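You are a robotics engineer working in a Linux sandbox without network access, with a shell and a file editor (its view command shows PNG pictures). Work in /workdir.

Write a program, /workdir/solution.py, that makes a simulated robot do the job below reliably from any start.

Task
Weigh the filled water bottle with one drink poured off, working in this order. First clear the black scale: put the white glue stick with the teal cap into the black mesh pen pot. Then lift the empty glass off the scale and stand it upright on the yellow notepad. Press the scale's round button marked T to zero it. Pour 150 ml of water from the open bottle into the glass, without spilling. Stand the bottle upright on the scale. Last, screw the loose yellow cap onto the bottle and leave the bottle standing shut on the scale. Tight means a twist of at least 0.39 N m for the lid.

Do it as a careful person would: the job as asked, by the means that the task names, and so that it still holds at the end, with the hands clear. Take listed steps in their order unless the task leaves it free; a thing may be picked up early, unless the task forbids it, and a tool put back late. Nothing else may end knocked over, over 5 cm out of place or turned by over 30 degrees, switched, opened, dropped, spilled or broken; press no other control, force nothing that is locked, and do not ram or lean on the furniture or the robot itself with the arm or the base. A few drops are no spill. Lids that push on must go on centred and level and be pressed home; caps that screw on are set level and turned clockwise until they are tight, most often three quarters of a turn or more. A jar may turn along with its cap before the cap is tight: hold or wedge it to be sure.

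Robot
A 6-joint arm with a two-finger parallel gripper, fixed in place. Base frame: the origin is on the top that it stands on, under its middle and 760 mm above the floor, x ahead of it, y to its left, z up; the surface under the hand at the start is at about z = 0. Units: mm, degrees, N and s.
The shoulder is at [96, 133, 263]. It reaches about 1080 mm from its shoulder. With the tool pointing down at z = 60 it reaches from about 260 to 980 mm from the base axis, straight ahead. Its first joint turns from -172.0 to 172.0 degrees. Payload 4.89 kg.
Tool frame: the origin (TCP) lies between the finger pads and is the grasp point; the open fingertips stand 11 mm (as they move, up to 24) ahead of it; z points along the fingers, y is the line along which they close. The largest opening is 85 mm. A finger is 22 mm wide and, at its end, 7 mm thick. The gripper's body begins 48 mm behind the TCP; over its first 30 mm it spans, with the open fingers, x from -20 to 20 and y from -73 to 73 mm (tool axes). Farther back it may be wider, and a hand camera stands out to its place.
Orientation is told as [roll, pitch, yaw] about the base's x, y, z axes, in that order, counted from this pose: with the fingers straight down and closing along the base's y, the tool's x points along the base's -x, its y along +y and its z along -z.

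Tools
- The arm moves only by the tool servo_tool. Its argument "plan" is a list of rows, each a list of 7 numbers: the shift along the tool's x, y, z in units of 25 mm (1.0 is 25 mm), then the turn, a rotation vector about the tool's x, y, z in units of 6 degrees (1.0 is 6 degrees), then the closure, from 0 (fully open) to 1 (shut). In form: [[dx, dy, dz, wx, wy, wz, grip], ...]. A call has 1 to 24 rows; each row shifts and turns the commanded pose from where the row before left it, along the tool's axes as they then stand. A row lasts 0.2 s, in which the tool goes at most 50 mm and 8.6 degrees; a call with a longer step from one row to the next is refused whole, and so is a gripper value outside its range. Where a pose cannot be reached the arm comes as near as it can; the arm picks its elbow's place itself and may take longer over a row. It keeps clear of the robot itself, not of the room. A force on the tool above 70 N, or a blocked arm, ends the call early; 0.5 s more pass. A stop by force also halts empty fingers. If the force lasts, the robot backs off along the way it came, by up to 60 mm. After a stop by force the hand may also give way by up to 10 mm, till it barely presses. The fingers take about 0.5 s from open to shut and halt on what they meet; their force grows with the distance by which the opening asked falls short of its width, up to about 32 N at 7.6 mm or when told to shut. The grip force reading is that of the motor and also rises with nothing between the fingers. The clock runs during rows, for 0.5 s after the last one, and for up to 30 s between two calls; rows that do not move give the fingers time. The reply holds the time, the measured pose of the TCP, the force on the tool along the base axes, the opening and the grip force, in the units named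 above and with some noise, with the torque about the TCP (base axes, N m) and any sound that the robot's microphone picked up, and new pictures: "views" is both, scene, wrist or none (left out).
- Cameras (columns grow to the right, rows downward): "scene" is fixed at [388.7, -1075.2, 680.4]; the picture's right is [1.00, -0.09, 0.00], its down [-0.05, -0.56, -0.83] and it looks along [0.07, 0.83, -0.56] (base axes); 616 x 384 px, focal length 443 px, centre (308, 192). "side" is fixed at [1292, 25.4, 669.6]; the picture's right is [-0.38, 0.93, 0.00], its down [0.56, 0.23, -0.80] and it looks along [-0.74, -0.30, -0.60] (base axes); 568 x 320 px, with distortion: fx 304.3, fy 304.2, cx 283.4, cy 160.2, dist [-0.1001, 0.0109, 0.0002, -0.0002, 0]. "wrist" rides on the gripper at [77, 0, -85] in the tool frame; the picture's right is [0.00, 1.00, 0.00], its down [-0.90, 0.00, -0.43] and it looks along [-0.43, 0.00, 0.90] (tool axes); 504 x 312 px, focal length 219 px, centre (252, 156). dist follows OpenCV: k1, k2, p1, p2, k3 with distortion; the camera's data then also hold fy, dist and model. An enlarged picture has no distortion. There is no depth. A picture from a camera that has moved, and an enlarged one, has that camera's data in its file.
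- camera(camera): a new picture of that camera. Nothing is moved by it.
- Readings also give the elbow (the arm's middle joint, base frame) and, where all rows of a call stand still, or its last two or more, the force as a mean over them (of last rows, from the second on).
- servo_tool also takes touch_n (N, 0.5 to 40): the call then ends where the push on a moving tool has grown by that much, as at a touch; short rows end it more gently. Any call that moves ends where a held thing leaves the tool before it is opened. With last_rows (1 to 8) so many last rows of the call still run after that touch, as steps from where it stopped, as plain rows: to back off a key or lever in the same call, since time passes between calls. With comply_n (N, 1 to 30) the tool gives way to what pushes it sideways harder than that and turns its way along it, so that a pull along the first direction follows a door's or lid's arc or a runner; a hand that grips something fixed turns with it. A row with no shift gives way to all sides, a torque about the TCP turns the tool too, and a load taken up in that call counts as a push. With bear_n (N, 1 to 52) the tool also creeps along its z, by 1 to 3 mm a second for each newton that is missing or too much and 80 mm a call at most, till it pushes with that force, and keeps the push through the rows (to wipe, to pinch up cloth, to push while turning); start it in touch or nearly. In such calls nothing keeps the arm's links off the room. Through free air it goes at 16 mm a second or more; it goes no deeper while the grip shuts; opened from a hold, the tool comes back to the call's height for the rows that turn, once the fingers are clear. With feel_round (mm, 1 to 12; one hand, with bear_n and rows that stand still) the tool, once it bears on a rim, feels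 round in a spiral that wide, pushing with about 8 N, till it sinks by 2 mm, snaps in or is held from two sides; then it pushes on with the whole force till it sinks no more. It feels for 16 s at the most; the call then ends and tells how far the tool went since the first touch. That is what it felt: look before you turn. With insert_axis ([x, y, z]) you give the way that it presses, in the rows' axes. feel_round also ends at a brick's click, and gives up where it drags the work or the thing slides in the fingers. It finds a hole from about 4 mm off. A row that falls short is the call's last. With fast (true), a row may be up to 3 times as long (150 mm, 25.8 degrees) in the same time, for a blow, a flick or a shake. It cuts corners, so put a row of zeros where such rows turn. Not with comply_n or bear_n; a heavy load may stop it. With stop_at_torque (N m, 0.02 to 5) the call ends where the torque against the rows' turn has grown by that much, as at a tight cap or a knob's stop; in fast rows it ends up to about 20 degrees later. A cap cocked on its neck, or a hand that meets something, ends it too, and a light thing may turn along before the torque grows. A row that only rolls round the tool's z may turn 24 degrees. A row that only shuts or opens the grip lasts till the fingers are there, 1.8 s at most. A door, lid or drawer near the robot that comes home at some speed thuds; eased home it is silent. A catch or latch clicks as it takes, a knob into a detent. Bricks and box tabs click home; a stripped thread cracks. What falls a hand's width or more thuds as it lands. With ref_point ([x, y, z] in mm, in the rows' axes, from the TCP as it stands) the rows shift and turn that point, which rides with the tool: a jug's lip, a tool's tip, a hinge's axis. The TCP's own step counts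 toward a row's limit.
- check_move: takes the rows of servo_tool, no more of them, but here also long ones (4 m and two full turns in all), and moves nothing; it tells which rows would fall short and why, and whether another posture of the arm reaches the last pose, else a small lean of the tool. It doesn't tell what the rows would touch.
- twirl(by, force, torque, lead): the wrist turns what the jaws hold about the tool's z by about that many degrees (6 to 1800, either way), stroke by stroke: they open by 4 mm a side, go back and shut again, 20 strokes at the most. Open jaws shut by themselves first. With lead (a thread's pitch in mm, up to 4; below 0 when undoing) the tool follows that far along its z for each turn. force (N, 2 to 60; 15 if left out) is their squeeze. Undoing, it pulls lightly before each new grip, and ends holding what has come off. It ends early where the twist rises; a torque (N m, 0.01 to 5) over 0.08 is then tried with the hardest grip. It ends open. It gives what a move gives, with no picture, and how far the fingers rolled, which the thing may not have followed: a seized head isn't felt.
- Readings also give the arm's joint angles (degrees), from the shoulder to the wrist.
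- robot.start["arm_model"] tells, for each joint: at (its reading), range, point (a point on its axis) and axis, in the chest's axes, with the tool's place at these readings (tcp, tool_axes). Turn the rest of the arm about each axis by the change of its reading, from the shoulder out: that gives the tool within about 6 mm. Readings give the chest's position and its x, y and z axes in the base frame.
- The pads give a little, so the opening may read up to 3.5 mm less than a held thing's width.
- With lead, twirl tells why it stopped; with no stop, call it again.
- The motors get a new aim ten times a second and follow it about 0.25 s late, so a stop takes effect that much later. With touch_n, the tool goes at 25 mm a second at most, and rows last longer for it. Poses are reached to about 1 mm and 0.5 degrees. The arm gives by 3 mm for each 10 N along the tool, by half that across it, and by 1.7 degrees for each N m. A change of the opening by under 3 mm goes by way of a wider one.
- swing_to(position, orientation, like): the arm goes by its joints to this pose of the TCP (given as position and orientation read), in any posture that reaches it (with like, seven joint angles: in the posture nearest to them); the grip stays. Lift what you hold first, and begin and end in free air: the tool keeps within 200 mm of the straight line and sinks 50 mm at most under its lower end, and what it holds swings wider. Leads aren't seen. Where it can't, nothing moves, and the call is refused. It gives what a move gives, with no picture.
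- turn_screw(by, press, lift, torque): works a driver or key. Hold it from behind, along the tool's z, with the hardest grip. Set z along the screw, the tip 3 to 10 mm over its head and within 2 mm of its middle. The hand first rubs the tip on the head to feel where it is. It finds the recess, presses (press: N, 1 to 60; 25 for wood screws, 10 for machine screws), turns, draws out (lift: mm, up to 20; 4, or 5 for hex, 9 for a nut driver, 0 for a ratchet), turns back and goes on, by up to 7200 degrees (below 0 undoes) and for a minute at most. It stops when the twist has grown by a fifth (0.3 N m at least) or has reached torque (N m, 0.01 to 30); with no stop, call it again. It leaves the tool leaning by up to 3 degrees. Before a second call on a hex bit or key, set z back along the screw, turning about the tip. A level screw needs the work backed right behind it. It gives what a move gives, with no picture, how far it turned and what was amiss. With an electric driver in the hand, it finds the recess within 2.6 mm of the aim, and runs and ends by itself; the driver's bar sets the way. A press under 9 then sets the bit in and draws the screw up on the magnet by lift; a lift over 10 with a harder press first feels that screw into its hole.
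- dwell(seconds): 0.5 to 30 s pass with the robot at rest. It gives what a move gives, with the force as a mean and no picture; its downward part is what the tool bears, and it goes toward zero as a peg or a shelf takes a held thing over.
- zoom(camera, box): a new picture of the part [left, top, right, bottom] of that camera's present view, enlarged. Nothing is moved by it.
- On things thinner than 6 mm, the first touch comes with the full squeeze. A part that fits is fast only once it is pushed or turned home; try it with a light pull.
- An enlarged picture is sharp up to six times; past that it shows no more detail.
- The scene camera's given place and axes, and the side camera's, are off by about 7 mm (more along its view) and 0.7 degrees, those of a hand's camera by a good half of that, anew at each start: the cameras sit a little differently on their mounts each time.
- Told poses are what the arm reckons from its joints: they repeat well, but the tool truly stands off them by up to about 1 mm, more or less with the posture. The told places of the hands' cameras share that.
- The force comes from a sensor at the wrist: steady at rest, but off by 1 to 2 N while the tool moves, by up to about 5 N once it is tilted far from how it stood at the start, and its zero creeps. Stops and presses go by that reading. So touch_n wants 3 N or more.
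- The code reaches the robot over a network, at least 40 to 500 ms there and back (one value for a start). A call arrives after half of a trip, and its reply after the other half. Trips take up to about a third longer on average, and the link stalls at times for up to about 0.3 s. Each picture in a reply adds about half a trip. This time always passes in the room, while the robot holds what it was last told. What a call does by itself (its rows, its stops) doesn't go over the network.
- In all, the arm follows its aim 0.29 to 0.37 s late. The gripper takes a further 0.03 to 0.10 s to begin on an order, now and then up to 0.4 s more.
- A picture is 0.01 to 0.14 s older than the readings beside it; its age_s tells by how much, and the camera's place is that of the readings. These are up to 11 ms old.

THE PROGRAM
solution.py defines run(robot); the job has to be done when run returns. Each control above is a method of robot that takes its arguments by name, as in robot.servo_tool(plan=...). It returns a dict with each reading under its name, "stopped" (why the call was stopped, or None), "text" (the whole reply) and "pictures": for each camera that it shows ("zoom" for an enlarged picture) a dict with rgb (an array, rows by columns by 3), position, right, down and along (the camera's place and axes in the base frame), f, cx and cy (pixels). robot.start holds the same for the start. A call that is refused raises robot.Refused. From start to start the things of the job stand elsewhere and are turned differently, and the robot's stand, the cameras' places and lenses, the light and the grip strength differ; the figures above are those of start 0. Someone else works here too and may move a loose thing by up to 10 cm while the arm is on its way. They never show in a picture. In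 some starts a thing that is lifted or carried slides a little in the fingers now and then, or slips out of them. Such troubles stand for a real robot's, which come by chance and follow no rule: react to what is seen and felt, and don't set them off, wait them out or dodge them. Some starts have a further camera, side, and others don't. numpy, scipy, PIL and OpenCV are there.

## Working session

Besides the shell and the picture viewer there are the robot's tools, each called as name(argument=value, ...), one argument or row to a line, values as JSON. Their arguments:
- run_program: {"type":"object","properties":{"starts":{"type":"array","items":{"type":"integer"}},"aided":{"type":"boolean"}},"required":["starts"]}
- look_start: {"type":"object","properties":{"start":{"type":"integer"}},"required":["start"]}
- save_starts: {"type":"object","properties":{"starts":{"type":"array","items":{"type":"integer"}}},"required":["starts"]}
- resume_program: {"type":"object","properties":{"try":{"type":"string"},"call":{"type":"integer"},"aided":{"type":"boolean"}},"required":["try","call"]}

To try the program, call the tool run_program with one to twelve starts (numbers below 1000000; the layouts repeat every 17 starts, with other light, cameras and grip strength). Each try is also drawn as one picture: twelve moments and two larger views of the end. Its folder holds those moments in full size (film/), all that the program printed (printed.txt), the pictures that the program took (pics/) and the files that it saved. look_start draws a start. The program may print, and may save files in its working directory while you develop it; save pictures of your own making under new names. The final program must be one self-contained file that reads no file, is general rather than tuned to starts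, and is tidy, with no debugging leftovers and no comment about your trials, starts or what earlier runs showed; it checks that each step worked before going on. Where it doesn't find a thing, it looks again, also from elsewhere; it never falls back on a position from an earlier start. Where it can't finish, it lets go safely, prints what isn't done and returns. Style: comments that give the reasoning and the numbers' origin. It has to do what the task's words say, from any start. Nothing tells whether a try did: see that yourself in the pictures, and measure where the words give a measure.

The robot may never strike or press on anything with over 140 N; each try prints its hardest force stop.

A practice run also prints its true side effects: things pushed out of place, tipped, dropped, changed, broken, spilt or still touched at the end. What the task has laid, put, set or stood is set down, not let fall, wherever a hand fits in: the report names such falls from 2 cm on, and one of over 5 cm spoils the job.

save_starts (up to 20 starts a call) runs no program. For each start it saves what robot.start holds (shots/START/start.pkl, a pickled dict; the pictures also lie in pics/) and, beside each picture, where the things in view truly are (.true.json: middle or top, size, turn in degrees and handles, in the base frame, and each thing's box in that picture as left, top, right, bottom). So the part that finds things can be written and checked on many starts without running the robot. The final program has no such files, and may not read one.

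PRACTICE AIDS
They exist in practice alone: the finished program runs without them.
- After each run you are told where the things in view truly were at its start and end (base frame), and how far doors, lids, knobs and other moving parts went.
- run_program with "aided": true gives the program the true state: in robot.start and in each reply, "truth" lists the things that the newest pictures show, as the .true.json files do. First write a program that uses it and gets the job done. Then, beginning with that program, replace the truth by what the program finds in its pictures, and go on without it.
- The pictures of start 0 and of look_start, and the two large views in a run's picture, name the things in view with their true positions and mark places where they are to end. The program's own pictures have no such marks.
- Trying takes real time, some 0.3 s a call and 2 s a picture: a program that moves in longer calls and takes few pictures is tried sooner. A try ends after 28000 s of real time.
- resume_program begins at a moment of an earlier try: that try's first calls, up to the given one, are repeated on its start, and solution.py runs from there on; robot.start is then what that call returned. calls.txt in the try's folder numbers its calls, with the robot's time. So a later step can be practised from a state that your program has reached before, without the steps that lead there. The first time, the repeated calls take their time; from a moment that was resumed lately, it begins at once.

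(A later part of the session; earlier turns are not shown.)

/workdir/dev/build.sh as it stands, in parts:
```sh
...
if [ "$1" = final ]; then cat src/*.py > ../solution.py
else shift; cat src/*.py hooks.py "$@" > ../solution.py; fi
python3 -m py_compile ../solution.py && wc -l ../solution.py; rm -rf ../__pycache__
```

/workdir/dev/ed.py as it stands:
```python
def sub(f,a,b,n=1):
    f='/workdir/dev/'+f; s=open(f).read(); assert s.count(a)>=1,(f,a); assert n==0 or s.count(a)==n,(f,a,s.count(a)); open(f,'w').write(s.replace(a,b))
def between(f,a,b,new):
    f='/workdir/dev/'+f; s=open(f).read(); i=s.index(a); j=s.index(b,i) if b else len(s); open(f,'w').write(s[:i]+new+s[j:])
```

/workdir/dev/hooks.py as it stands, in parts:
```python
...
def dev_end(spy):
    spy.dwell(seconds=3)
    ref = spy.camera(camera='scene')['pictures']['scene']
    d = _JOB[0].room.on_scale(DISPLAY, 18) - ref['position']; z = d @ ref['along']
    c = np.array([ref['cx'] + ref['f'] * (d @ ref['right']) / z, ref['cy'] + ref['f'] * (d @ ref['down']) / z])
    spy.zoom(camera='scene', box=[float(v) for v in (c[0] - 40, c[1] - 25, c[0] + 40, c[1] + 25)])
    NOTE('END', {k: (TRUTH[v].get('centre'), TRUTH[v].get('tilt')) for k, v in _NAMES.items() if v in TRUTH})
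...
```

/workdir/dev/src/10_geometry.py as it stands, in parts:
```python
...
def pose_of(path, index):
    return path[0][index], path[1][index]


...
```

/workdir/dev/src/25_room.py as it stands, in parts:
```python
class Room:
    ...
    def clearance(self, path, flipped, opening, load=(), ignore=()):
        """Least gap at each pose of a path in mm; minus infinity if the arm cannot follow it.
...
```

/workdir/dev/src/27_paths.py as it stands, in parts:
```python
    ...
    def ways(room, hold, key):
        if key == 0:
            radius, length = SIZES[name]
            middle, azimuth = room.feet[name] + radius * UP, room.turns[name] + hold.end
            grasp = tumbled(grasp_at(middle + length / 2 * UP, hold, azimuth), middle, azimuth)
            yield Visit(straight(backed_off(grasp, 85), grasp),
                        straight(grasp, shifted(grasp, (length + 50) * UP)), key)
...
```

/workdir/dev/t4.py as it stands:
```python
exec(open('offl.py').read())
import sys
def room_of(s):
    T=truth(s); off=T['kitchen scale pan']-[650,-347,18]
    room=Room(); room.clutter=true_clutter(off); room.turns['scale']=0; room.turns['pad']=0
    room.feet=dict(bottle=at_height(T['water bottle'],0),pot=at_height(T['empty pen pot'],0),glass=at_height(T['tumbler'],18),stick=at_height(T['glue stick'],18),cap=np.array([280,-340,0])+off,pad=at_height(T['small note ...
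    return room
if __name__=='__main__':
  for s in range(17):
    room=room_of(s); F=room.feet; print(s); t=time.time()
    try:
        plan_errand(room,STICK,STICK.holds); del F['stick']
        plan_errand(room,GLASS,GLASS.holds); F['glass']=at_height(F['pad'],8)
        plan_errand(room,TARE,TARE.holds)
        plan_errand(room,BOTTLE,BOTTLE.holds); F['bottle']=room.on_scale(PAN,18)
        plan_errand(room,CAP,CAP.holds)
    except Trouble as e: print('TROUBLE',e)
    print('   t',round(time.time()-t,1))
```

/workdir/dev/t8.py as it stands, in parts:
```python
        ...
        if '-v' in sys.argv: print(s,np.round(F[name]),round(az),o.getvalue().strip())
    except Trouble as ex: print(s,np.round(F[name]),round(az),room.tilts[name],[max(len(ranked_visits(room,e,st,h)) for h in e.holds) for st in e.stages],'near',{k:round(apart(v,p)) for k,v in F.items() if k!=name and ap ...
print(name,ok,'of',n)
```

```bash
cd /workdir/dev; python3 - <<'E'
from ed import *
sub('hooks.py',"    spy.zoom(camera='scene', box=","    c = np.clip(c, (41, 26), np.array(ref['rgb'].shape[1::-1]) - (41, 26))\n    spy.zoom(camera='scene', box=")
E
cd ../runs/023_start31; awk '/STEP close_bottle/{f=1} f' log.txt | grep -v 'look_round\|saw \(scale\|pad\|pot\|glass\|bottle\)' | awk '!(/ sv / && /w 8[45]/)' | cut -c1-190 | head -120; grep -B4 -A1 TROUBLE ../023_start30/log.txt | cut -c1-200;  awk '/STEP close_bottle/{exit} 1' log.txt | grep -B3 TROUBLE | cut -c1-200
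```

```text
# STEP close_bottle cpu 39.31 MB 330
# plan cap (0, 0, 0, 0) [-80, 110]
130 314.4 sv  1 p 541,-247.6,307.7 o -0.4,65.4,139.8 F 0.33,-1.53,-0.32 M -0.01,0.01,0.09 w 52.1 0.0
131 317.6 sv  10 p 590.2,-210.4,543.5 o -62.9,84.9,122 F 0.9,-0.7,0.7 M -0.2,-0.02,0.03 w 52.1 0.0
132 319.9 swing_to   p 487.2,-33.7,561.4 o -115.8,84.9,119 F 0.7,1.4,1.9 M -0.36,0,-0.1 w 52.1 0.1
133 324.8 sv  18 p 230.9,-291.7,136.6 o -0.2,-0.1,-79.8 F -1.2,0.3,0.3 M -0.05,-0.17,0.01 w 52.1 0.0
134 picture camera close_bottle.screw_cap.take_cap.take.begin.arrive.check
135 picture zoom close_bottle.screw_cap.take_cap.take.begin.arrive.check.enlarged
# saw cap [230.1, -289.4, 0.0] belief 2.06
136 329.1 sv  7 p 229.6,-289.6,59.7 o 0.2,-0.1,-79.8 F -0.6,-0.3,0.1 M 0.04,-0.1,-0.02 w 52.1 0.0
137 picture camera close_bottle.screw_cap.take_cap.take.check
138 picture zoom close_bottle.screw_cap.take_cap.take.check.enlarged
# saw cap [229.5, -289.7, 0.0] belief 2.06
139 332.8 sv  4 p 229.6,-289.9,57.8 o -0.3,-0.2,-80.3 F -0.8,0.2,0.5 M -0.01,-0.13,-0.01 w 52.1 0.0
140 336.1 sv touch_n=5 10 p 229.8,-290.1,24.9 o 0.1,0.3,-79.9 F -0.3,0.3,0.4 M -0.03,-0.04,-0.01 w 52.1 0.0
141 338.1 sv  1 p 229.8,-290.1,24.9 o 0.1,0.3,-79.9 F -0.39,0.34,0.34 M -0.09,-0.07,-0.02 w 31.2 39.7
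142 341.0 sv  8 p 229.6,-288.9,65.9 o 0.1,0.3,-79.9 F -0.4,0.2,0.4 M -0.02,-0.05,-0.02 w 31.2 39.6
143 344.8 sv  17 p 286.6,-311.4,181.5 o -0.1,0.3,-45.2 F -0.1,0.4,0.6 M -0.04,-0.01,-0.01 w 0.0 32.2 | heard: thud stopped in row 14: the held thing left the tool; the commanded pose is now 
# TROUBLE Dropped what was held has left the fingers
144 346.6 sv  1 p 286.1,-311.4,181.3 o -0.1,0.3,-45.2 F -0.36,0.78,0.39 M -0.08,-0.06,0 w 52.1 0.0
145 350.0 sv  11 p 286.1,-311.8,271 o -0.1,0.3,-45.2 F -0.8,0.6,-0.2 M -0.09,-0.12,-0.01 w 52.1 0.1
146 picture camera 
# saw cap [140.9, -311.0, 0.0] belief 1.82 tilt 180 turn None
# plan cap (45, 0, 20.4, 0.0) [110, (-90, 3)]
171 405.0 sv  1 p 720,-247.1,425.3 o -0.1,0,-89.9 F -0.56,0.46,-0.21 M -0.03,-0.09,-0.01 w 46.0 0.0
172 410.7 sv  22 p 168.3,-385.9,96 o -0.2,45.2,-70.2 F 0.1,1.9,1.7 M -0.34,-0.12,0.06 w 46.0 0.1
173 picture camera close_bottle.screw_cap.take_cap.take.begin.arrive.check
174 picture zoom close_bottle.screw_cap.take_cap.take.begin.arrive.check.enlarged
# saw cap [140.1, -310.4, 0.0] belief 1.85 tilt 180 turn None
175 415.5 sv  7 p 152.5,-342.6,50.3 o 0.5,45,-69.7 F 0.2,2.3,0.9 M -0.32,-0.09,0.06 w 46.0 0.0
176 picture camera close_bottle.screw_cap.take_cap.take.check
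177 picture zoom close_bottle.screw_cap.take_cap.take.check.enlarged
# saw cap [140.1, -309.9, 0.0] belief 1.69 tilt 180 turn None
178 419.6 sv  4 p 151.3,-340.9,47.9 o -0.2,45.1,-70.2 F 0.4,1.8,1.7 M -0.34,-0.08,0.07 w 46.0 0.0
179 422.8 sv touch_n=5 10 p 143.3,-319.1,25 o -0.2,45.1,-70.2 F 0.1,2.5,1.7 M -0.42,-0.12,0.09 w 46.0 0.0
180 425.1 sv  1 p 143.3,-319.3,25.1 o -0.3,44.8,-70.2 F 0.06,2.13,1.93 M -0.38,-0.13,0.06 w 31.5 39.4
181 428.1 sv  9 p 156.5,-355.5,64.3 o 0.2,45,-69.8 F 0.1,2.6,1.1 M -0.37,-0.09,0.05 w 31.5 39.8
182 433.5 sv  20 p 196.3,-352.6,65.3 o 0.2,45,10 F -1.1,1.5,0.1 M -0.06,-0.06,0.19 w 31.5 39.9
183 438.7 sv  20 p 388.6,-290.6,65.6 o -0.4,45,90 F -0.5,-0.7,-0.1 M 0.07,0.03,0.07 w 31.5 39.6
184 444.2 sv  22 p 388.4,-319.6,55.8 o 0,-44.8,90.1 F 0.7,1.9,1.9 M -0.44,-0.02,0.05 w 31.5 39.8
185 447.3 sv touch_n=3.5 9 p 388.4,-319.6,34.2 o 0.1,-45.3,90 F -0.2,2.1,1.7 M -0.43,-0.11,-0.03 w 31.5 39.4
186 450.4 sv touch_n=3.5 14 p 388.4,-319.8,24.9 o 0,-44.9,89.6 F 0.5,2.4,3.2 M -0.43,-0.01,0.02 w 31.5 39.5 | stopped in row 10: the force on the tool changed by as much as was asked; the co
# touch -1.0
187 452.1 sv  1 p 388.4,-319.8,24.8 o 0,-44.9,89.6 F 0.3,2.1,2.29 M -0.46,-0.04,0 w 41.6 0.1
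188 455.1 sv  9 p 388.6,-369.5,75.5 o 0,-44.9,90.1 F 0.3,2.1,1.6 M -0.4,-0.05,-0.01 w 41.6 0.2
# plan cap (45, 0, 20.4, 30.0) [0, (-90, 3)]
189 457.1 sv  1 p 388.6,-369.4,75.4 o 0,-44.9,90.1 F 0.14,1.89,1.58 M -0.37,-0.04,0 w 45.6 0.2
190 462.2 sv  20 p 389.4,-380.5,289.8 o 45.1,-1.2,1.6 F 0.8,2.4,1.8 M -0.45,0.03,0.04 w 45.6 0.0
191 467.6 sv  20 p 388.3,-390.9,97.1 o -0.2,45,-90 F 0,2.1,1.4 M -0.39,-0.06,-0.03 w 45.6 0.1
192 picture camera close_bottle.screw_cap.take_cap.take.begin.arrive.check
193 picture zoom close_bottle.screw_cap.take_cap.take.begin.arrive.check.enlarged
# saw cap [388.5, -302.3, 0.0] belief 1.71 tilt 90 turn 86.47
194 472.4 sv  7 p 385.8,-346,50.4 o -0.3,45,-93.9 F 0.4,1.6,1.5 M -0.38,-0.02,0 w 45.6 0.1
195 picture camera close_bottle.screw_cap.take_cap.take.check
196 picture zoom close_bottle.screw_cap.take_cap.take.check.enlarged
# saw cap [388.6, -302.7, 0.0] belief 1.66 tilt 90 turn 89.71
197 476.2 sv  4 p 388.7,-344,48.4 o 0.4,45.1,-90 F 0.1,2.2,2 M -0.47,-0.08,-0.01 w 45.6 0.0
198 479.4 sv touch_n=5 10 p 388,-322.1,25.8 o -0.3,45,-90.5 F 0.1,1.5,2 M -0.39,-0.07,-0.02 w 45.6 0.0
199 481.8 sv  1 p 388,-322.1,25.8 o -0.3,45,-90.5 F 0.2,1.42,1.93 M -0.36,-0.05,-0.01 w 31.2 39.6
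200 484.8 sv  9 p 387.7,-360.1,65 o 0.4,45,-90 F 0.3,2.2,1.5 M -0.43,-0.04,0 w 31.2 39.3
201 490.4 sv  22 p 269.3,-301.5,66 o 0.3,45.2,0.1 F -0.6,2,0.8 M -0.13,-0.08,0.25 w 31.2 39.2
202 496.0 sv  22 p 388.3,-281.7,65.7 o -0.1,45,89.8 F -0.8,-1.5,-0.4 M 0.13,-0.02,0.1 w 31.2 39.9
203 500.8 sv  22 p 388.9,-305.5,65.2 o 0.2,-29.2,90 F -0.2,0.6,0.9 M -0.22,-0.08,-0.06 w 0.0 32.1 | stopped in row 19: the held thing left the tool; the commanded pose is now the measured on
# TROUBLE Dropped what was held has left the fingers
204 502.6 sv  1 p 389,-305.1,65.1 o 0,-28.2,90.1 F -0.29,1.81,1.43 M -0.37,-0.11,-0.05 w 46.0 0.1
205 506.0 sv  11 p 388.9,-348,144 o 0,-28.2,90.1 F 0.2,1.8,1.1 M -0.33,-0.02,-0.03 w 46.0 0.1
206 picture camera 
# saw cap [396.9, -335.7, 0.0] belief 1.72
# plan cap (0, 0, 0, 0) [-60, 110]
231 559.7 sv  1 p 719.4,-247,425.2 o -0.1,0.4,-89.8 F -0.53,0.68,0.3 M -0.1,-0.12,-0.01 w 52.1 0.2
232 564.1 sv  16 p 397.8,-335,134.9 o 0.1,0,-60.4 F -0.8,0.5,0.7 M -0.06,-0.13,-0.01 w 52.1 0.1
233 picture camera close_bottle.screw_cap.take_cap.take.begin.arrive.check
234 picture zoom close_bottle.screw_cap.take_cap.take.begin.arrive.check.enlarged
# saw cap [397.1, -335.5, 0.0] belief 1.67 tilt 180 turn None
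# plan cap (45, 0, 20.4, 0.0) [120, (-90, 3)]
235 568.0 sv  1 p 397.8,-335,135 o 0.1,0,-60.4 F -0.66,0.49,0.55 M -0.08,-0.09,-0.01 w 46.0 0.1
236 572.6 sv  17 p 438.4,-405.1,95.9 o 0,44.9,-59.9 F 0.4,2.3,1.8 M -0.39,-0.09,0.14 w 46.0 0.1
237 picture camera close_bottle.screw_cap.take_cap.take.begin.arrive.check
238 picture zoom close_bottle.screw_cap.take_cap.take.begin.arrive.check.enlarged
# saw cap [396.9, -335.4, 0.0] belief 1.81 tilt 180 turn None
239 577.3 sv  7 p 413.8,-365.1,49.6 o 0,44.9,-59.9 F -0.5,2.8,1.6 M -0.43,-0.2,0.09 w 46.0 0.2
240 picture camera close_bottle.screw_cap.take_cap.take.check
241 picture zoom close_bottle.screw_cap.take_cap.take.check.enlarged
# saw cap [396.4, -335.6, 0.0] belief 1.6 tilt 180 turn None
242 581.2 sv  4 p 412.7,-364.3,48.6 o 0,44.9,-59.9 F -0.3,2.8,1.7 M -0.43,-0.17,0.11 w 46.0 0.1
243 584.4 sv touch_n=5 10 p 401.3,-344.5,25.4 o 0,44.9,-59.9 F -0.1,1.8,1.5 M -0.31,-0.13,0.08 w 46.0 0.0
244 586.7 sv  1 p 401.3,-344.1,25.5 o 0.1,45.1,-59.8 F -0.18,2.25,2.01 M -0.43,-0.19,0.09 w 31.2 40.0
245 589.7 sv  9 p 420.1,-377.7,63.5 o 0.1,45.1,-60.3 F 0.2,2.9,1.5 M -0.43,-0.11,0.14 w 31.2 39.3
246 594.7 sv  19 p 320.4,-341.1,65 o 0.1,45,14.9 F -1.3,0.8,0.3 M 0.01,-0.09,0.15 w 31.2 39.7
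247 599.9 sv  19 p 388.5,-290.6,65.3 o 0.5,45.1,90.4 F -0.8,-1.1,0.4 M 0.15,0,0.11 w 31.2 39.4
248 605.6 sv  22 p 388.9,-320,56.2 o -0.2,-45,90.1 F 0.5,2.3,2.3 M -0.5,-0.04,0.01 w 31.2 38.9
249 608.6 sv touch_n=3.5 9 p 388.2,-319.4,33.9 o -0.2,-45,90.1 F 0.8,2.1,2.3 M -0.5,-0.01,0.04 w 31.2 39.7
250 611.7 sv touch_n=3.5 14 p 388.4,-319.9,24.5 o -0.1,-45,90.1 F 0.5,1.7,2.3 M -0.36,-0.03,0 w 31.2 39.2 | stopped in row 10: the force on the tool changed by as much as was asked; the comm
# touch -1.4
251 613.2 sv  1 p 388.4,-319.9,24.5 o -0.2,-45,90.1 F 0.61,2.08,1.99 M -0.47,-0.02,0.02 w 42.0 0.1
252 616.2 sv  9 p 388.9,-369.1,74.9 o -0.2,-45,90.1 F 0.8,2.4,1.6 M -0.43,-0.02,0.03 w 42.0 0.1
# plan cap (45, 0, 20.4, 30.0) [0, (-90, 3)]
253 618.7 sv  1 p 389,-369,74.8 o 0.5,-44.9,89.6 F 0.49,2.14,1.83 M -0.45,-0.03,0 w 46.0 0.0
254 624.0 sv  20 p 388.6,-380,290.5 o 44.9,-1.5,1.5 F 0.5,2.4,1.5 M -0.46,-0.03,0.01 w 46.0 0.0
255 629.2 sv  20 p 388,-389.6,96.7 o -0.4,45.2,-90 F 0.4,1.9,1.9 M -0.44,-0.06,0.01 w 46.0 0.1
256 picture camera close_bottle.screw_cap.take_cap.take.begin.arrive.check
257 picture zoom close_bottle.screw_cap.take_cap.take.begin.arrive.check.enlarged
# saw cap [383.3, -301.9, 0.0] belief 1.67 tilt 90 turn 89.34
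258 633.9 sv  7 p 382.8,-345.8,50.3 o 0.4,44.9,-90.4 F -0.2,1.8,2.2 M -0.44,-0.11,-0.07 w 46.0 0.0
259 picture camera close_bottle.screw_cap.take_cap.take.check
260 picture zoom close_bottle.screw_cap.take_cap.take.check.enlarged
# saw cap [383.3, -302.1, 0.0] belief 1.67 tilt 90 turn 89.84
261 637.9 sv  4 p 383.7,-344.1,48.8 o -0.3,44.8,-90.4 F 0.6,2.2,2 M -0.47,-0.04,0.02 w 46.0 0.2
262 641.2 sv touch_n=5 10 p 382.8,-321.4,25.7 o 0.3,45.4,-90 F -0.2,1.8,2.7 M -0.5,-0.13,-0.06 w 46.0 0.0
263 642.9 sv  1 p 382.8,-321.3,25.6 o 0.3,45.4,-90 F -0.16,1.68,2.3 M -0.44,-0.14,-0.07 w 31.5 40.0
264 645.9 sv  9 p 382.9,-359.3,64.8 o -0.3,44.8,-90.4 F 0.7,2.6,2.1 M -0.52,-0.03,0.02 w 31.5 40.1
265 651.6 sv  22 p 267.4,-302.2,65.3 o -0.4,45,-0.4 F -0.3,1.9,0.8 M -0.11,-0.07,0.23 w 31.5 40.0
266 657.3 sv  22 p 388.6,-282,66.5 o -0.4,45,89.9 F -1.2,-1.1,-0.1 M 0.09,-0.05,0.14 w 31.5 40.0
267 662.9 sv  22 p 388.6,-310.5,55.9 o -0.1,-45.1,90.2 F 0.2,1.8,1.9 M -0.44,-0.07,-0.02 w 31.5 40.0
268 665.9 sv touch_n=3.5 9 p 388.6,-310.6,32.8 o -0.1,-45.1,90.2 F -0.2,1.8,2 M -0.42,-0.12,-0.06 w 31.5 39.6
269 668.5 sv touch_n=3.5 13 p 388.6,-310.8,26.7 o -0.1,-45.1,90.2 F 0.5,1.4,3.2 M -0.43,-0.08,-0.02 w 31.5 39.6 | stopped in row 8: the force on the tool changed by as much as was asked; the
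# touch 1.25
270 670.1 sv  1 p 388.4,-310.7,26.6 o -0.1,-45.1,89.7 F 0.27,1.55,2.31 M -0.4,-0.08,-0.02 w 42.4 0.2
271 673.1 sv  9 p 389,-360.5,76.5 o 0.3,-44.8,90 F 0.2,1.8,1.7 M -0.4,-0.09,-0.02 w 42.4 0.0
# plan cap (45, 0, 20.4, 0.0) [120, (-90, 3)]
49 picture camera stow_stick.arrive.check
50 picture zoom stow_stick.arrive.check.enlarged
# saw pot [954.8, -325.9, 0.0] belief 1.7
51 94.6 sv  12 p 953.1,-324,187.4 o -0.3,-15,-49.8 F 1,0.3,-0.6 M -0.06,0.09,-0.05 w 0.0 35.1 | heard: thud stopped in row 9: the held thing left the tool; the commanded pose is now the measured one
# TROUBLE Dropped what was held has left the fingers
52 95.9 sv  1 p 953.2,-324.1,187.4 o -0.3,-15,-49.8 F 1.16,-0.06,0.12 M 0.03,0.21,-0.02 w 51.7 0.1
```

View /workdir/runs/023_start31/film.png

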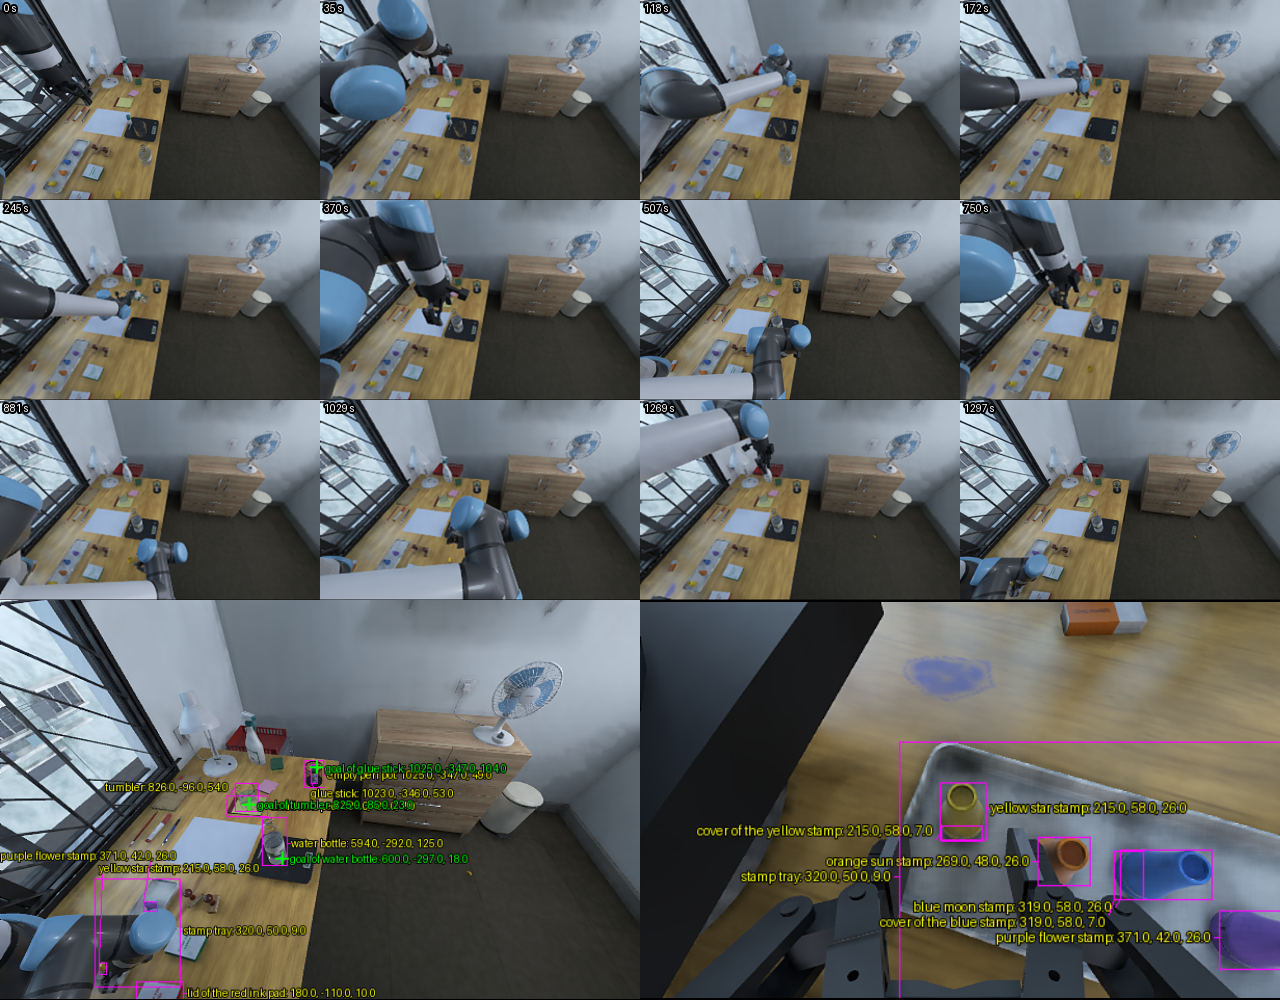

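```bash
cd /workdir/runs/023_start31; awk '/^271 /{f=1} f' log.txt | grep -v 'picture\|saw \(scale\|pad\|pot\|glass\|bottle\)' | awk '!(/ sv / && /w (8[45]|4[1-6]|5[12])\./)' | sed 's/ F [^ ]* M [^ ]*//' | cut -c1-150
```

```text
# plan cap (45, 0, 20.4, 0.0) [120, (-90, 3)]
# saw cap [388.4, -301.0, 0.0] belief 1.8 tilt 180 turn None
# saw cap [388.0, -300.8, 0.0] belief 1.56 tilt 180 turn None
282 699.8 sv  1 p 392.7,-309.3,25.4 o 0.1,45.2,-60.3 w 31.5 39.6
283 702.8 sv  9 p 412.6,-343.1,64.5 o -0.1,44.7,-60 w 31.5 39.6
284 706.7 sv  19 p 325.4,-318.9,64.5 o 0.3,44.6,-9.8 w 0.0 30.8 | stopped in row 14: the held thing left the tool; the commanded pose is now the measu
# TROUBLE Dropped what was held has left the fingers
# saw cap [344.6, -312.4, 0.0] belief 1.7
# plan cap (0, 0, 0, 0) [-70, 110]
# saw cap [345.2, -312.0, 0.0] belief 1.79 tilt 180 turn None
# plan cap (45, 0, 20.4, 0.0) [110, (-90, 3)]
# saw cap [345.0, -312.0, 0.0] belief 1.82 tilt 180 turn None
# saw cap [344.8, -311.9, 0.0] belief 1.65 tilt 180 turn None
325 793.8 sv  1 p 348.6,-321.3,25.7 o 0,45,-69.8 w 31.2 39.6
326 796.8 sv  9 p 361.4,-357.5,64.3 o 0,45,-69.7 w 31.2 39.0
327 801.8 sv  19 p 280.2,-329.1,65 o -0.1,45.1,9.8 w 31.2 38.6
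328 806.9 sv  19 p 388.1,-290.7,65.8 o 0.3,45.1,90.3 w 31.2 39.1
329 812.5 sv  22 p 388.9,-319.7,55.3 o -0.5,-45,90.2 w 31.2 39.1
330 815.5 sv touch_n=3.5 9 p 388.9,-319.4,33.5 o 0.2,-45,90.2 w 31.2 39.5
331 818.5 sv touch_n=3.5 13 p 389,-319.9,24.9 o 0.2,-45,89.7 w 31.2 38.8 | stopped in row 10: the force on the tool changed by as much as was asked; t
# touch -1.0
# plan cap (45, 0, 20.4, 30.0) [0, (-90, 3)]
# saw cap [387.0, -300.9, 0.0] belief 1.67 tilt 90 turn 87.29
# saw cap [386.5, -301.0, 0.0] belief 1.67 tilt 90 turn 91.66
344 850.4 sv  1 p 387.3,-320.3,26.6 o 0.3,45,-88.3 w 31.5 39.8
345 853.6 sv  9 p 388.2,-358.9,64.4 o -0.2,45,-88.3 w 31.5 40.0
346 859.0 sv  21 p 271.8,-303.9,65.9 o 0,44.8,0.8 w 31.5 39.9
347 864.4 sv  21 p 388.6,-281.8,64.8 o 0.3,45.3,90.4 w 31.5 39.5
348 870.1 sv  22 p 388.5,-310.1,55.7 o -0.3,-45.1,90.3 w 31.5 39.2
349 873.2 sv touch_n=3.5 9 p 388.8,-311.1,33.3 o 0.4,-45,89.8 w 31.5 39.9
350 876.0 sv touch_n=3.5 13 p 388.8,-311.3,27.1 o 0.4,-45,89.8 w 31.5 39.8 | stopped in row 9: the force on the tool changed by as much as was asked; 
# touch 1.65
# plan cap (45, 0, 20.4, 0.0) [120, (-90, 3)]
# saw cap [388.7, -299.7, 0.0] belief 1.82 tilt 180 turn None
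# saw cap [388.3, -300.0, 0.0] belief 1.65 tilt 180 turn None
363 907.1 sv  1 p 393.8,-309,25.2 o -0.1,45,-60.1 w 31.2 39.3
364 910.1 sv  9 p 412.4,-341.7,64.3 o -0.1,45.1,-60.1 w 31.2 40.0
365 914.2 sv  19 p 318.3,-320.7,64 o 0.1,44.7,-3.3 w 0.0 31.8 | stopped in row 16: the held thing left the tool; the commanded pose is now the measure
# TROUBLE Dropped what was held has left the fingers
# saw cap [339.7, -309.5, 0.0] belief 1.76 tilt 180 turn None
# plan cap (45, 0, 20.4, 0.0) [110, (-90, 3)]
# saw cap [339.8, -308.9, 0.0] belief 1.82 tilt 180 turn None
# saw cap [339.7, -308.4, 0.0] belief 1.7 tilt 180 turn None
402 992.4 sv  1 p 343.1,-317.4,25.5 o -0.1,44.9,-70.1 w 31.5 40.1
403 995.3 sv  9 p 356.3,-354.3,64.4 o 0,45.3,-70 w 31.5 39.5
404 1000.6 sv  20 p 276.5,-328.8,65 o -0.2,45.1,10.4 w 31.5 39.6
405 1006.0 sv  20 p 388.2,-290.5,65.5 o 0.3,44.9,90.1 w 31.5 39.9
406 1011.6 sv  22 p 389.5,-320,56.2 o -0.1,-45.1,90.2 w 31.5 39.7
407 1014.5 sv touch_n=3.5 9 p 388.5,-319.3,33.5 o -0.1,-45.1,90.2 w 31.5 39.3
408 1017.5 sv touch_n=3.5 13 p 388.5,-319.5,24.9 o -0.1,-45.1,90.2 w 31.5 39.6 | stopped in row 9: the force on the tool changed by as much as was ask
# touch -1.0
# plan cap (45, 0, 20.4, 30.0) [0, (-90, 3)]
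# saw cap [382.5, -301.6, 0.0] belief 1.66 tilt 90 turn 89.6
# saw cap [382.5, -301.6, 0.0] belief 1.65 tilt 90 turn 91.92
421 1048.5 sv  1 p 383.2,-320.9,26 o 0,45,-87.7 w 31.5 39.0
422 1051.5 sv  9 p 384.6,-359,64.5 o 0,45,-88.3 w 31.5 39.6
423 1057.0 sv  21 p 269.7,-303.9,65.2 o 0.1,45,1 w 31.5 40.6
424 1062.4 sv  21 p 388.5,-282,66.3 o 0.4,45.2,90.2 w 31.5 39.4
425 1068.1 sv  22 p 388.9,-311,55.3 o -0.3,-45.1,90.2 w 31.5 39.9
426 1071.1 sv touch_n=3.5 9 p 388.3,-311.3,32.9 o -0.3,-45.1,90.2 w 31.5 39.8
427 1073.8 sv touch_n=3.5 13 p 388.2,-310.1,26.6 o -0.2,-45.2,90.1 w 31.5 40.0 | stopped in row 8: the force on the tool changed by as much as was ask
# touch 1.15
# plan cap (45, 0, 20.4, 0.0) [120, (-90, 3)]
# saw cap [388.0, -299.0, 0.0] belief 1.81 tilt 180 turn None
# saw cap [387.5, -298.9, 0.0] belief 1.63 tilt 180 turn None
440 1104.3 sv  1 p 392.9,-307.1,25 o 0.7,44.9,-59.5 w 31.5 39.5
441 1107.4 sv  9 p 411.8,-340.6,63.9 o -0.2,44.6,-60.2 w 31.5 39.8
442 1112.4 sv  19 p 311.8,-326,64.8 o 0,44.6,15.4 w 31.5 39.6
443 1117.4 sv  19 p 389.3,-291.6,64.8 o 0.4,45.1,90.4 w 31.5 40.1
444 1123.0 sv  22 p 388.3,-319.4,56.1 o -0.2,-45.2,90.2 w 31.5 40.2
445 1126.0 sv touch_n=3.5 9 p 388.3,-319.7,33.9 o -0.2,-45.2,90.2 w 31.5 40.0
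446 1129.0 sv touch_n=3.5 14 p 388.4,-320.2,24.9 o 0.4,-44.6,89.8 w 31.5 40.0 | stopped in row 10: the force on the tool changed by as much as was ask
# touch -1.0
# plan cap (45, 0, 20.4, 30.0) [0, (-90, 3)]
# saw cap [388.9, -302.5, 0.0] belief 1.68 tilt 90 turn 87.5
# saw cap [388.7, -302.7, 0.0] belief 1.69 tilt 90 turn 90.2
459 1160.1 sv  1 p 388.7,-321.9,26.5 o 0.2,45,-89.5 w 31.2 39.8
460 1163.1 sv  9 p 389.3,-360.7,64.2 o 0.2,45,-89.5 w 31.2 39.7
461 1168.8 sv  21 p 270.1,-301.6,65.9 o 0.6,45.2,0.6 w 31.2 39.3
462 1174.2 sv  21 p 388.6,-281.5,66.1 o 0.4,45.3,89.9 w 31.2 39.6
463 1179.8 sv  22 p 389.2,-310.3,55.5 o 0,-45.2,90.1 w 31.2 39.8
464 1182.9 sv touch_n=3.5 9 p 388.3,-311.5,33.6 o -0.1,-44.7,90.2 w 0.0 32.3 | stopped in row 9: the held thing left the tool; the commanded pose is n
# TROUBLE Dropped what was held has left the fingers
465 1189.2 sv  1 p 388.3,-311.5,33.7 o -0.1,-44.7,90.2 w 48.5 0.1
466 1192.5 sv  11 p 388.5,-374.6,97.7 o -0.1,-44.7,90.2 w 48.5 0.2
# weak cap 11 [532.9, -406.2, 18.0] 0.67
# saw cap [212.4, 65.3, 0.0] belief 1.09 tilt 90 turn 4.71
# plan cap (45, 0, 20.4, 0.0) [0, (-90, 3)]
# saw cap [209.0, 57.7, 0.0] belief 1.31 tilt 90 turn -57.32
# weak cap 1 [214.2, 60.6, 0.0] 0.95
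# saw cap [213.8, 60.8, 0.0] belief 1.07 tilt 90 turn -141.89
501 1288.7 sv  1 p 224.3,23.4,49.9 o 0.2,45.3,-71.6 w 0.0 31.4
# TROUBLE Trouble the fingers did not close on the cap
504 1295.4 dw seconds=3  p 224.3,23.4,49.9 o 0.2,45.3,-71.6 w 46.4 0.1
# END {}
```

```bash
cd /workdir/dev; cat slides.py; python3 summ.py ../runs/01[67]* ../runs/022* 2>/dev/null | grep '==\|slid\|Dropped\|INJECT' | cut -c1-150 | awk '/^==/{h=$2; next} {if(h){print h; h=""} print}'
```

```text
import sys,re,pickle
import numpy as np
N=dict(stick='glue stick', glass='tumbler', bottle='water bottle', cap='lid')
for d in sys.argv[1:]:
    S=pickle.load(open(d+'/shots.pkl','rb')); held=None; out=[]
    for s in S:
        t=s['tag']
        if t.startswith('grip_'): held=t[5:]; ref=None
        if t.startswith(('left_','dropped_','on_cap')): held=None
        if held and N[held] in s['seen']:
            T=s['truth'][N[held]]; p=s['pose'][1].T@(np.array(T['centre'])-s['pose'][0])
            if ref is None: ref=p
            if np.abs(p-ref).max()>2.2: out.append(f"{held}@{t} {np.round(p-ref,0).tolist()} tilt {T['tilt']}"); ref=p
    print(d,out)
../runs/017_start19
   # TROUBLE Dropped what was held has left the fingers
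   # TROUBLE Dropped what was held has left the fingers
   # TROUBLE Dropped what was held has left the fingers
../runs/017_start22
   # TROUBLE Dropped what was held has left the fingers
../runs/017_start25
    slid water bottle [-11.    0.1   2.7] -> [-16.4  -0.1   4. ] tilt 4
../runs/022_start0
   # TROUBLE Dropped what was held has left the fingers
   # TROUBLE Dropped what was held has left the fingers
../runs/022_start1
   # TROUBLE Dropped what was held has left the fingers
   # TROUBLE Dropped what was held has left the fingers
../runs/022_start2
   # TROUBLE Dropped what was held has left the fingers
   # TROUBLE Dropped what was held has left the fingers
../runs/022_start3
   # TROUBLE Dropped what was held has left the fingers
   # TROUBLE Dropped what was held has left the fingers
../runs/022_start5
   # TROUBLE Dropped what was held has left the fingers
   # TROUBLE Dropped what was held has left the fingers
../runs/022_start7
   # TROUBLE Dropped what was held has left the fingers
   # TROUBLE Dropped what was held has left the fingers
```

```bash
cd /workdir/runs; python3 ../dev/slides.py 013* 014* 2>/dev/null; echo; grep -B2 'TROUBLE' 017_start19/log.txt | grep -v '^--' | sed 's/ F [^ ]* M [^ ]*//' | cut -c1-170; echo; for r in 016_start15 017_start17 017_start28 016_start13; do echo $r; cat $r/printed.txt | head -5; done; echo; for r in 022*; do echo $r $(grep -h 'plan cap' $r/log.txt | cut -c12- | tr '\n' ' '); done
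```

```text
013_start0 []
013_start2 ['stick@over_pot [1.0, -0.0, 2.0] tilt 0', 'cap@look_bottle [1.0, 0.0, -3.0] tilt 0']
013_start3 []
013_start4 []
013_start5 []
013_start6 []
013_start7 []
013_start8 ['bottle@look_glass [-3.0, -0.0, 0.0] tilt 1', 'bottle@poured [-6.0, -0.0, 1.0] tilt 85', 'bottle@after_pour [-5.0, 0.0, -0.0] tilt 5']
014_start10 []
014_start9 []

66 118.6 sv  1 p 559.5,-372.7,96.9 o 0,-0.1,-50.1 w 78.8 42.6
67 121.6 sv  7 p 559.4,-374.9,133.8 o -0.6,-0.2,-50.1 w 0.0 32.7 | stopped in row 7: the held thing left the tool; the commanded pose is now the measured one
# TROUBLE Dropped what was held has left the fingers
184 328.2 sv  17 p 322,-370.4,197.5 o 0.3,-0.1,-25.9 w 31.3 42.9
185 332.1 sv  17 p 447.9,-378.5,257.6 o 0.5,-0.1,39.5 w 0.0 34.9 | heard: thud stopped in row 17: the held thing left the tool; the commanded pose is now the measured one
# TROUBLE Dropped what was held has left the fingers
238 446.4 sv bear_n=10 16 p 598.7,-348.2,256.6 o -0.4,-0.1,109.8 w 31.3 43.2
239 448.9 sv  9 p 598.4,-346.6,315.6 o 0.2,0.1,110.3 w 31.3 42.9
# TROUBLE Trouble the cap did not go down over the neck
241 457.1 sv  17 p 381.4,-321.7,230.3 o 0.1,0.2,-24.8 w 31.3 43.0
242 459.8 sv  17 p 330.3,-302,204.8 o 0.4,0.3,-61.6 w 0.0 32.5 | heard: thud stopped in row 11: the held thing left the tool; the commanded pose is now the measured one
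# TROUBLE Dropped what was held has left the fingers
294 575.8 sv bear_n=10 16 p 594.4,-343.3,256.1 o -0.1,0.2,109.9 w 30.9 42.7
295 578.3 sv  9 p 592.5,-342.3,315.4 o 0,-0.2,109.9 w 30.9 43.0
# TROUBLE Trouble the cap did not go down over the neck
354 714.2 sv bear_n=10 16 p 586.3,-340.2,256.5 o -0.2,-0.4,109.9 w 30.9 42.7
355 716.9 sv  9 p 585.4,-337.8,315.7 o 0.1,0.3,110.4 w 30.9 43.3
# TROUBLE Trouble the cap did not go down over the neck

016_start15
Traceback (most recent call last):
017_start17
017_start28
016_start13
Trouble: the bottle has not become lighter
Trouble: the bottle has not become lighter
Trouble: the bottle has not become lighter
Trouble: the bottle has not become lighter
Not done: pouring 150 ml; the bottle onto the scale; screwing the cap tight

022_start0 (0, 0, 0, 0) [-80, 110] (0, 0, 0, 0) [-60, 110] (45, 0, 20.4, 0) [120, (-80, 3)] (45, 0, 20.4, 0) [0, (70, 1)] (0, 0, 0, 0) [-70, 110]
022_start1 (0, 0, 0, 0) [-80, 110] (45, 0, 20.4, 0) [10, (110, 1)] (0, 0, 0, 0) [-70, 110]
022_start2 (0, 0, 0, 0) [-80, 110]
022_start3 (0, 0, 0, 0) [-80, 110] (0, 0, 0, 0) [-60, 110]
022_start5 (0, 0, 0, 0) [-80, 110] (0, 0, 0, 0) [-60, 110]
022_start7 (0, 0, 0, 0) [-110, 110] (0, 0, 0, 0) [-30, 110] (45, 0, 20.4, 0) [-140, (-80, 3)] (45, 0, 20.4, 0) [0, (70, 1)] (0, 0, 0, 0) [-70, 110]
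```

```bash
cd /workdir/dev; grep -h 'saw cap.*tilt 90' ../runs/022*/log.txt | cut -c1-110; cat > t11.py <<'E'
exec(open('t8.py').read().replace("    except Trouble as ex: print(","""    except Trouble as ex:
        st=e.stages[0]; out={}
        for h in e.holds:
            v=next(st.ways(room,h,0)); ig=(name,)
            gs=[room.clearance(p,False,st.opening,(),ig).min() for p in (pose_of(v.inward,-1),v.inward,v.outward)]
            k=h.end
            if k not in out or (min(gs),gs[0])>(min(out[k][2]),out[k][2][0]): out[k]=(h.lean,h.camera_on_top,[round(g) if g>-999 else -999 for g in gs])
        print('      ',out)
        print("""))
E
python3 t11.py stick
```

```text
# saw cap [437.5, -351.7, 0.0] belief 1.66 tilt 90 turn 98.23 err [-0.5, -0.7, 5.0]
# saw cap [437.7, -352.2, 0.0] belief 1.61 tilt 90 turn 98.46 err [-0.3, -1.2, 5.0]
# saw cap [440.1, -351.2, 0.0] belief 1.69 tilt 90 turn 99.05 err [-0.9, -0.2, 6.0]
# saw cap [440.4, -351.0, 0.0] belief 1.6 tilt 90 turn 98.05 err [-0.6, -0.0, 6.0]
       {0: (30, False, [-999, -999, -999]), 180: (63, True, [-24, -29, -24])}
1 [ 663. -424.   18.] -51 90 [0, 6] near {'glass': 107, 'scale': 60}
       {0: (30, False, [1, 1, -34]), 180: (30, False, [-999, -999, -999])}
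2 [ 974. -213.    0.] 120 90 [0, 6] near {'pot': 109}
       {0: (30, False, [-999, -999, -999]), 180: (30, False, [-999, -999, -999])}
4 [ 937. -427.    0.] 84 90 [0, 5] near {'pot': 141}
       {0: (30, False, [-999, -999, -999]), 180: (30, False, [-1, -1, -1])}
7 [ 786. -479.    0.] 26 90 [0, 6] near {}
       {0: (30, False, [-999, -999, -999]), 180: (45, True, [-1, -1, -1])}
8 [ 735. -257.    0.] -27 90 [0, 6] near {'glass': 127, 'scale': 137}
       {0: (30, False, [-999, -999, -999]), 180: (63, True, [-1, -19, -12])}
9 [ 738. -320.    0.] 4 90 [0, 6] near {'scale': 138}
       {0: (30, False, [-1, -1, -1]), 180: (63, False, [-1, -42, -43])}
11 [ 756. -360.    0.] 90 90 [0, 6] near {'pot': 92, 'glass': 142, 'pad': 141, 'scale': 106}
       {0: (45, True, [-1, -17, -19]), 180: (63, True, [32, -16, 22])}
11 [ 783. -305.    0.] -121 90 [0, 6] near {'pot': 131, 'pad': 103, 'scale': 146}
       {0: (63, True, [-1, -1, -1]), 180: (30, False, [-999, -999, -999])}
12 [ 793. -416.    0.] 149 90 [0, 6] near {'pot': 110}
       {0: (30, False, [-999, -999, -999]), 180: (30, False, [-999, -999, -999])}
13 [1007. -346.    0.] 47 90 [0, 6] near {'pot': 57}
       {0: (55, False, [-1, -1, -1]), 180: (55, True, [-44, -44, -44])}
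15 [ 534. -446.    0.] -52 90 [0, 6] near {'scale': 142}
       {0: (30, False, [-999, -999, -999]), 180: (55, True, [-1, -1, -4])}
16 [ 744. -400.    0.] -45 90 [0, 6] near {'pot': 55, 'scale': 148}
stick 39 of 51
```

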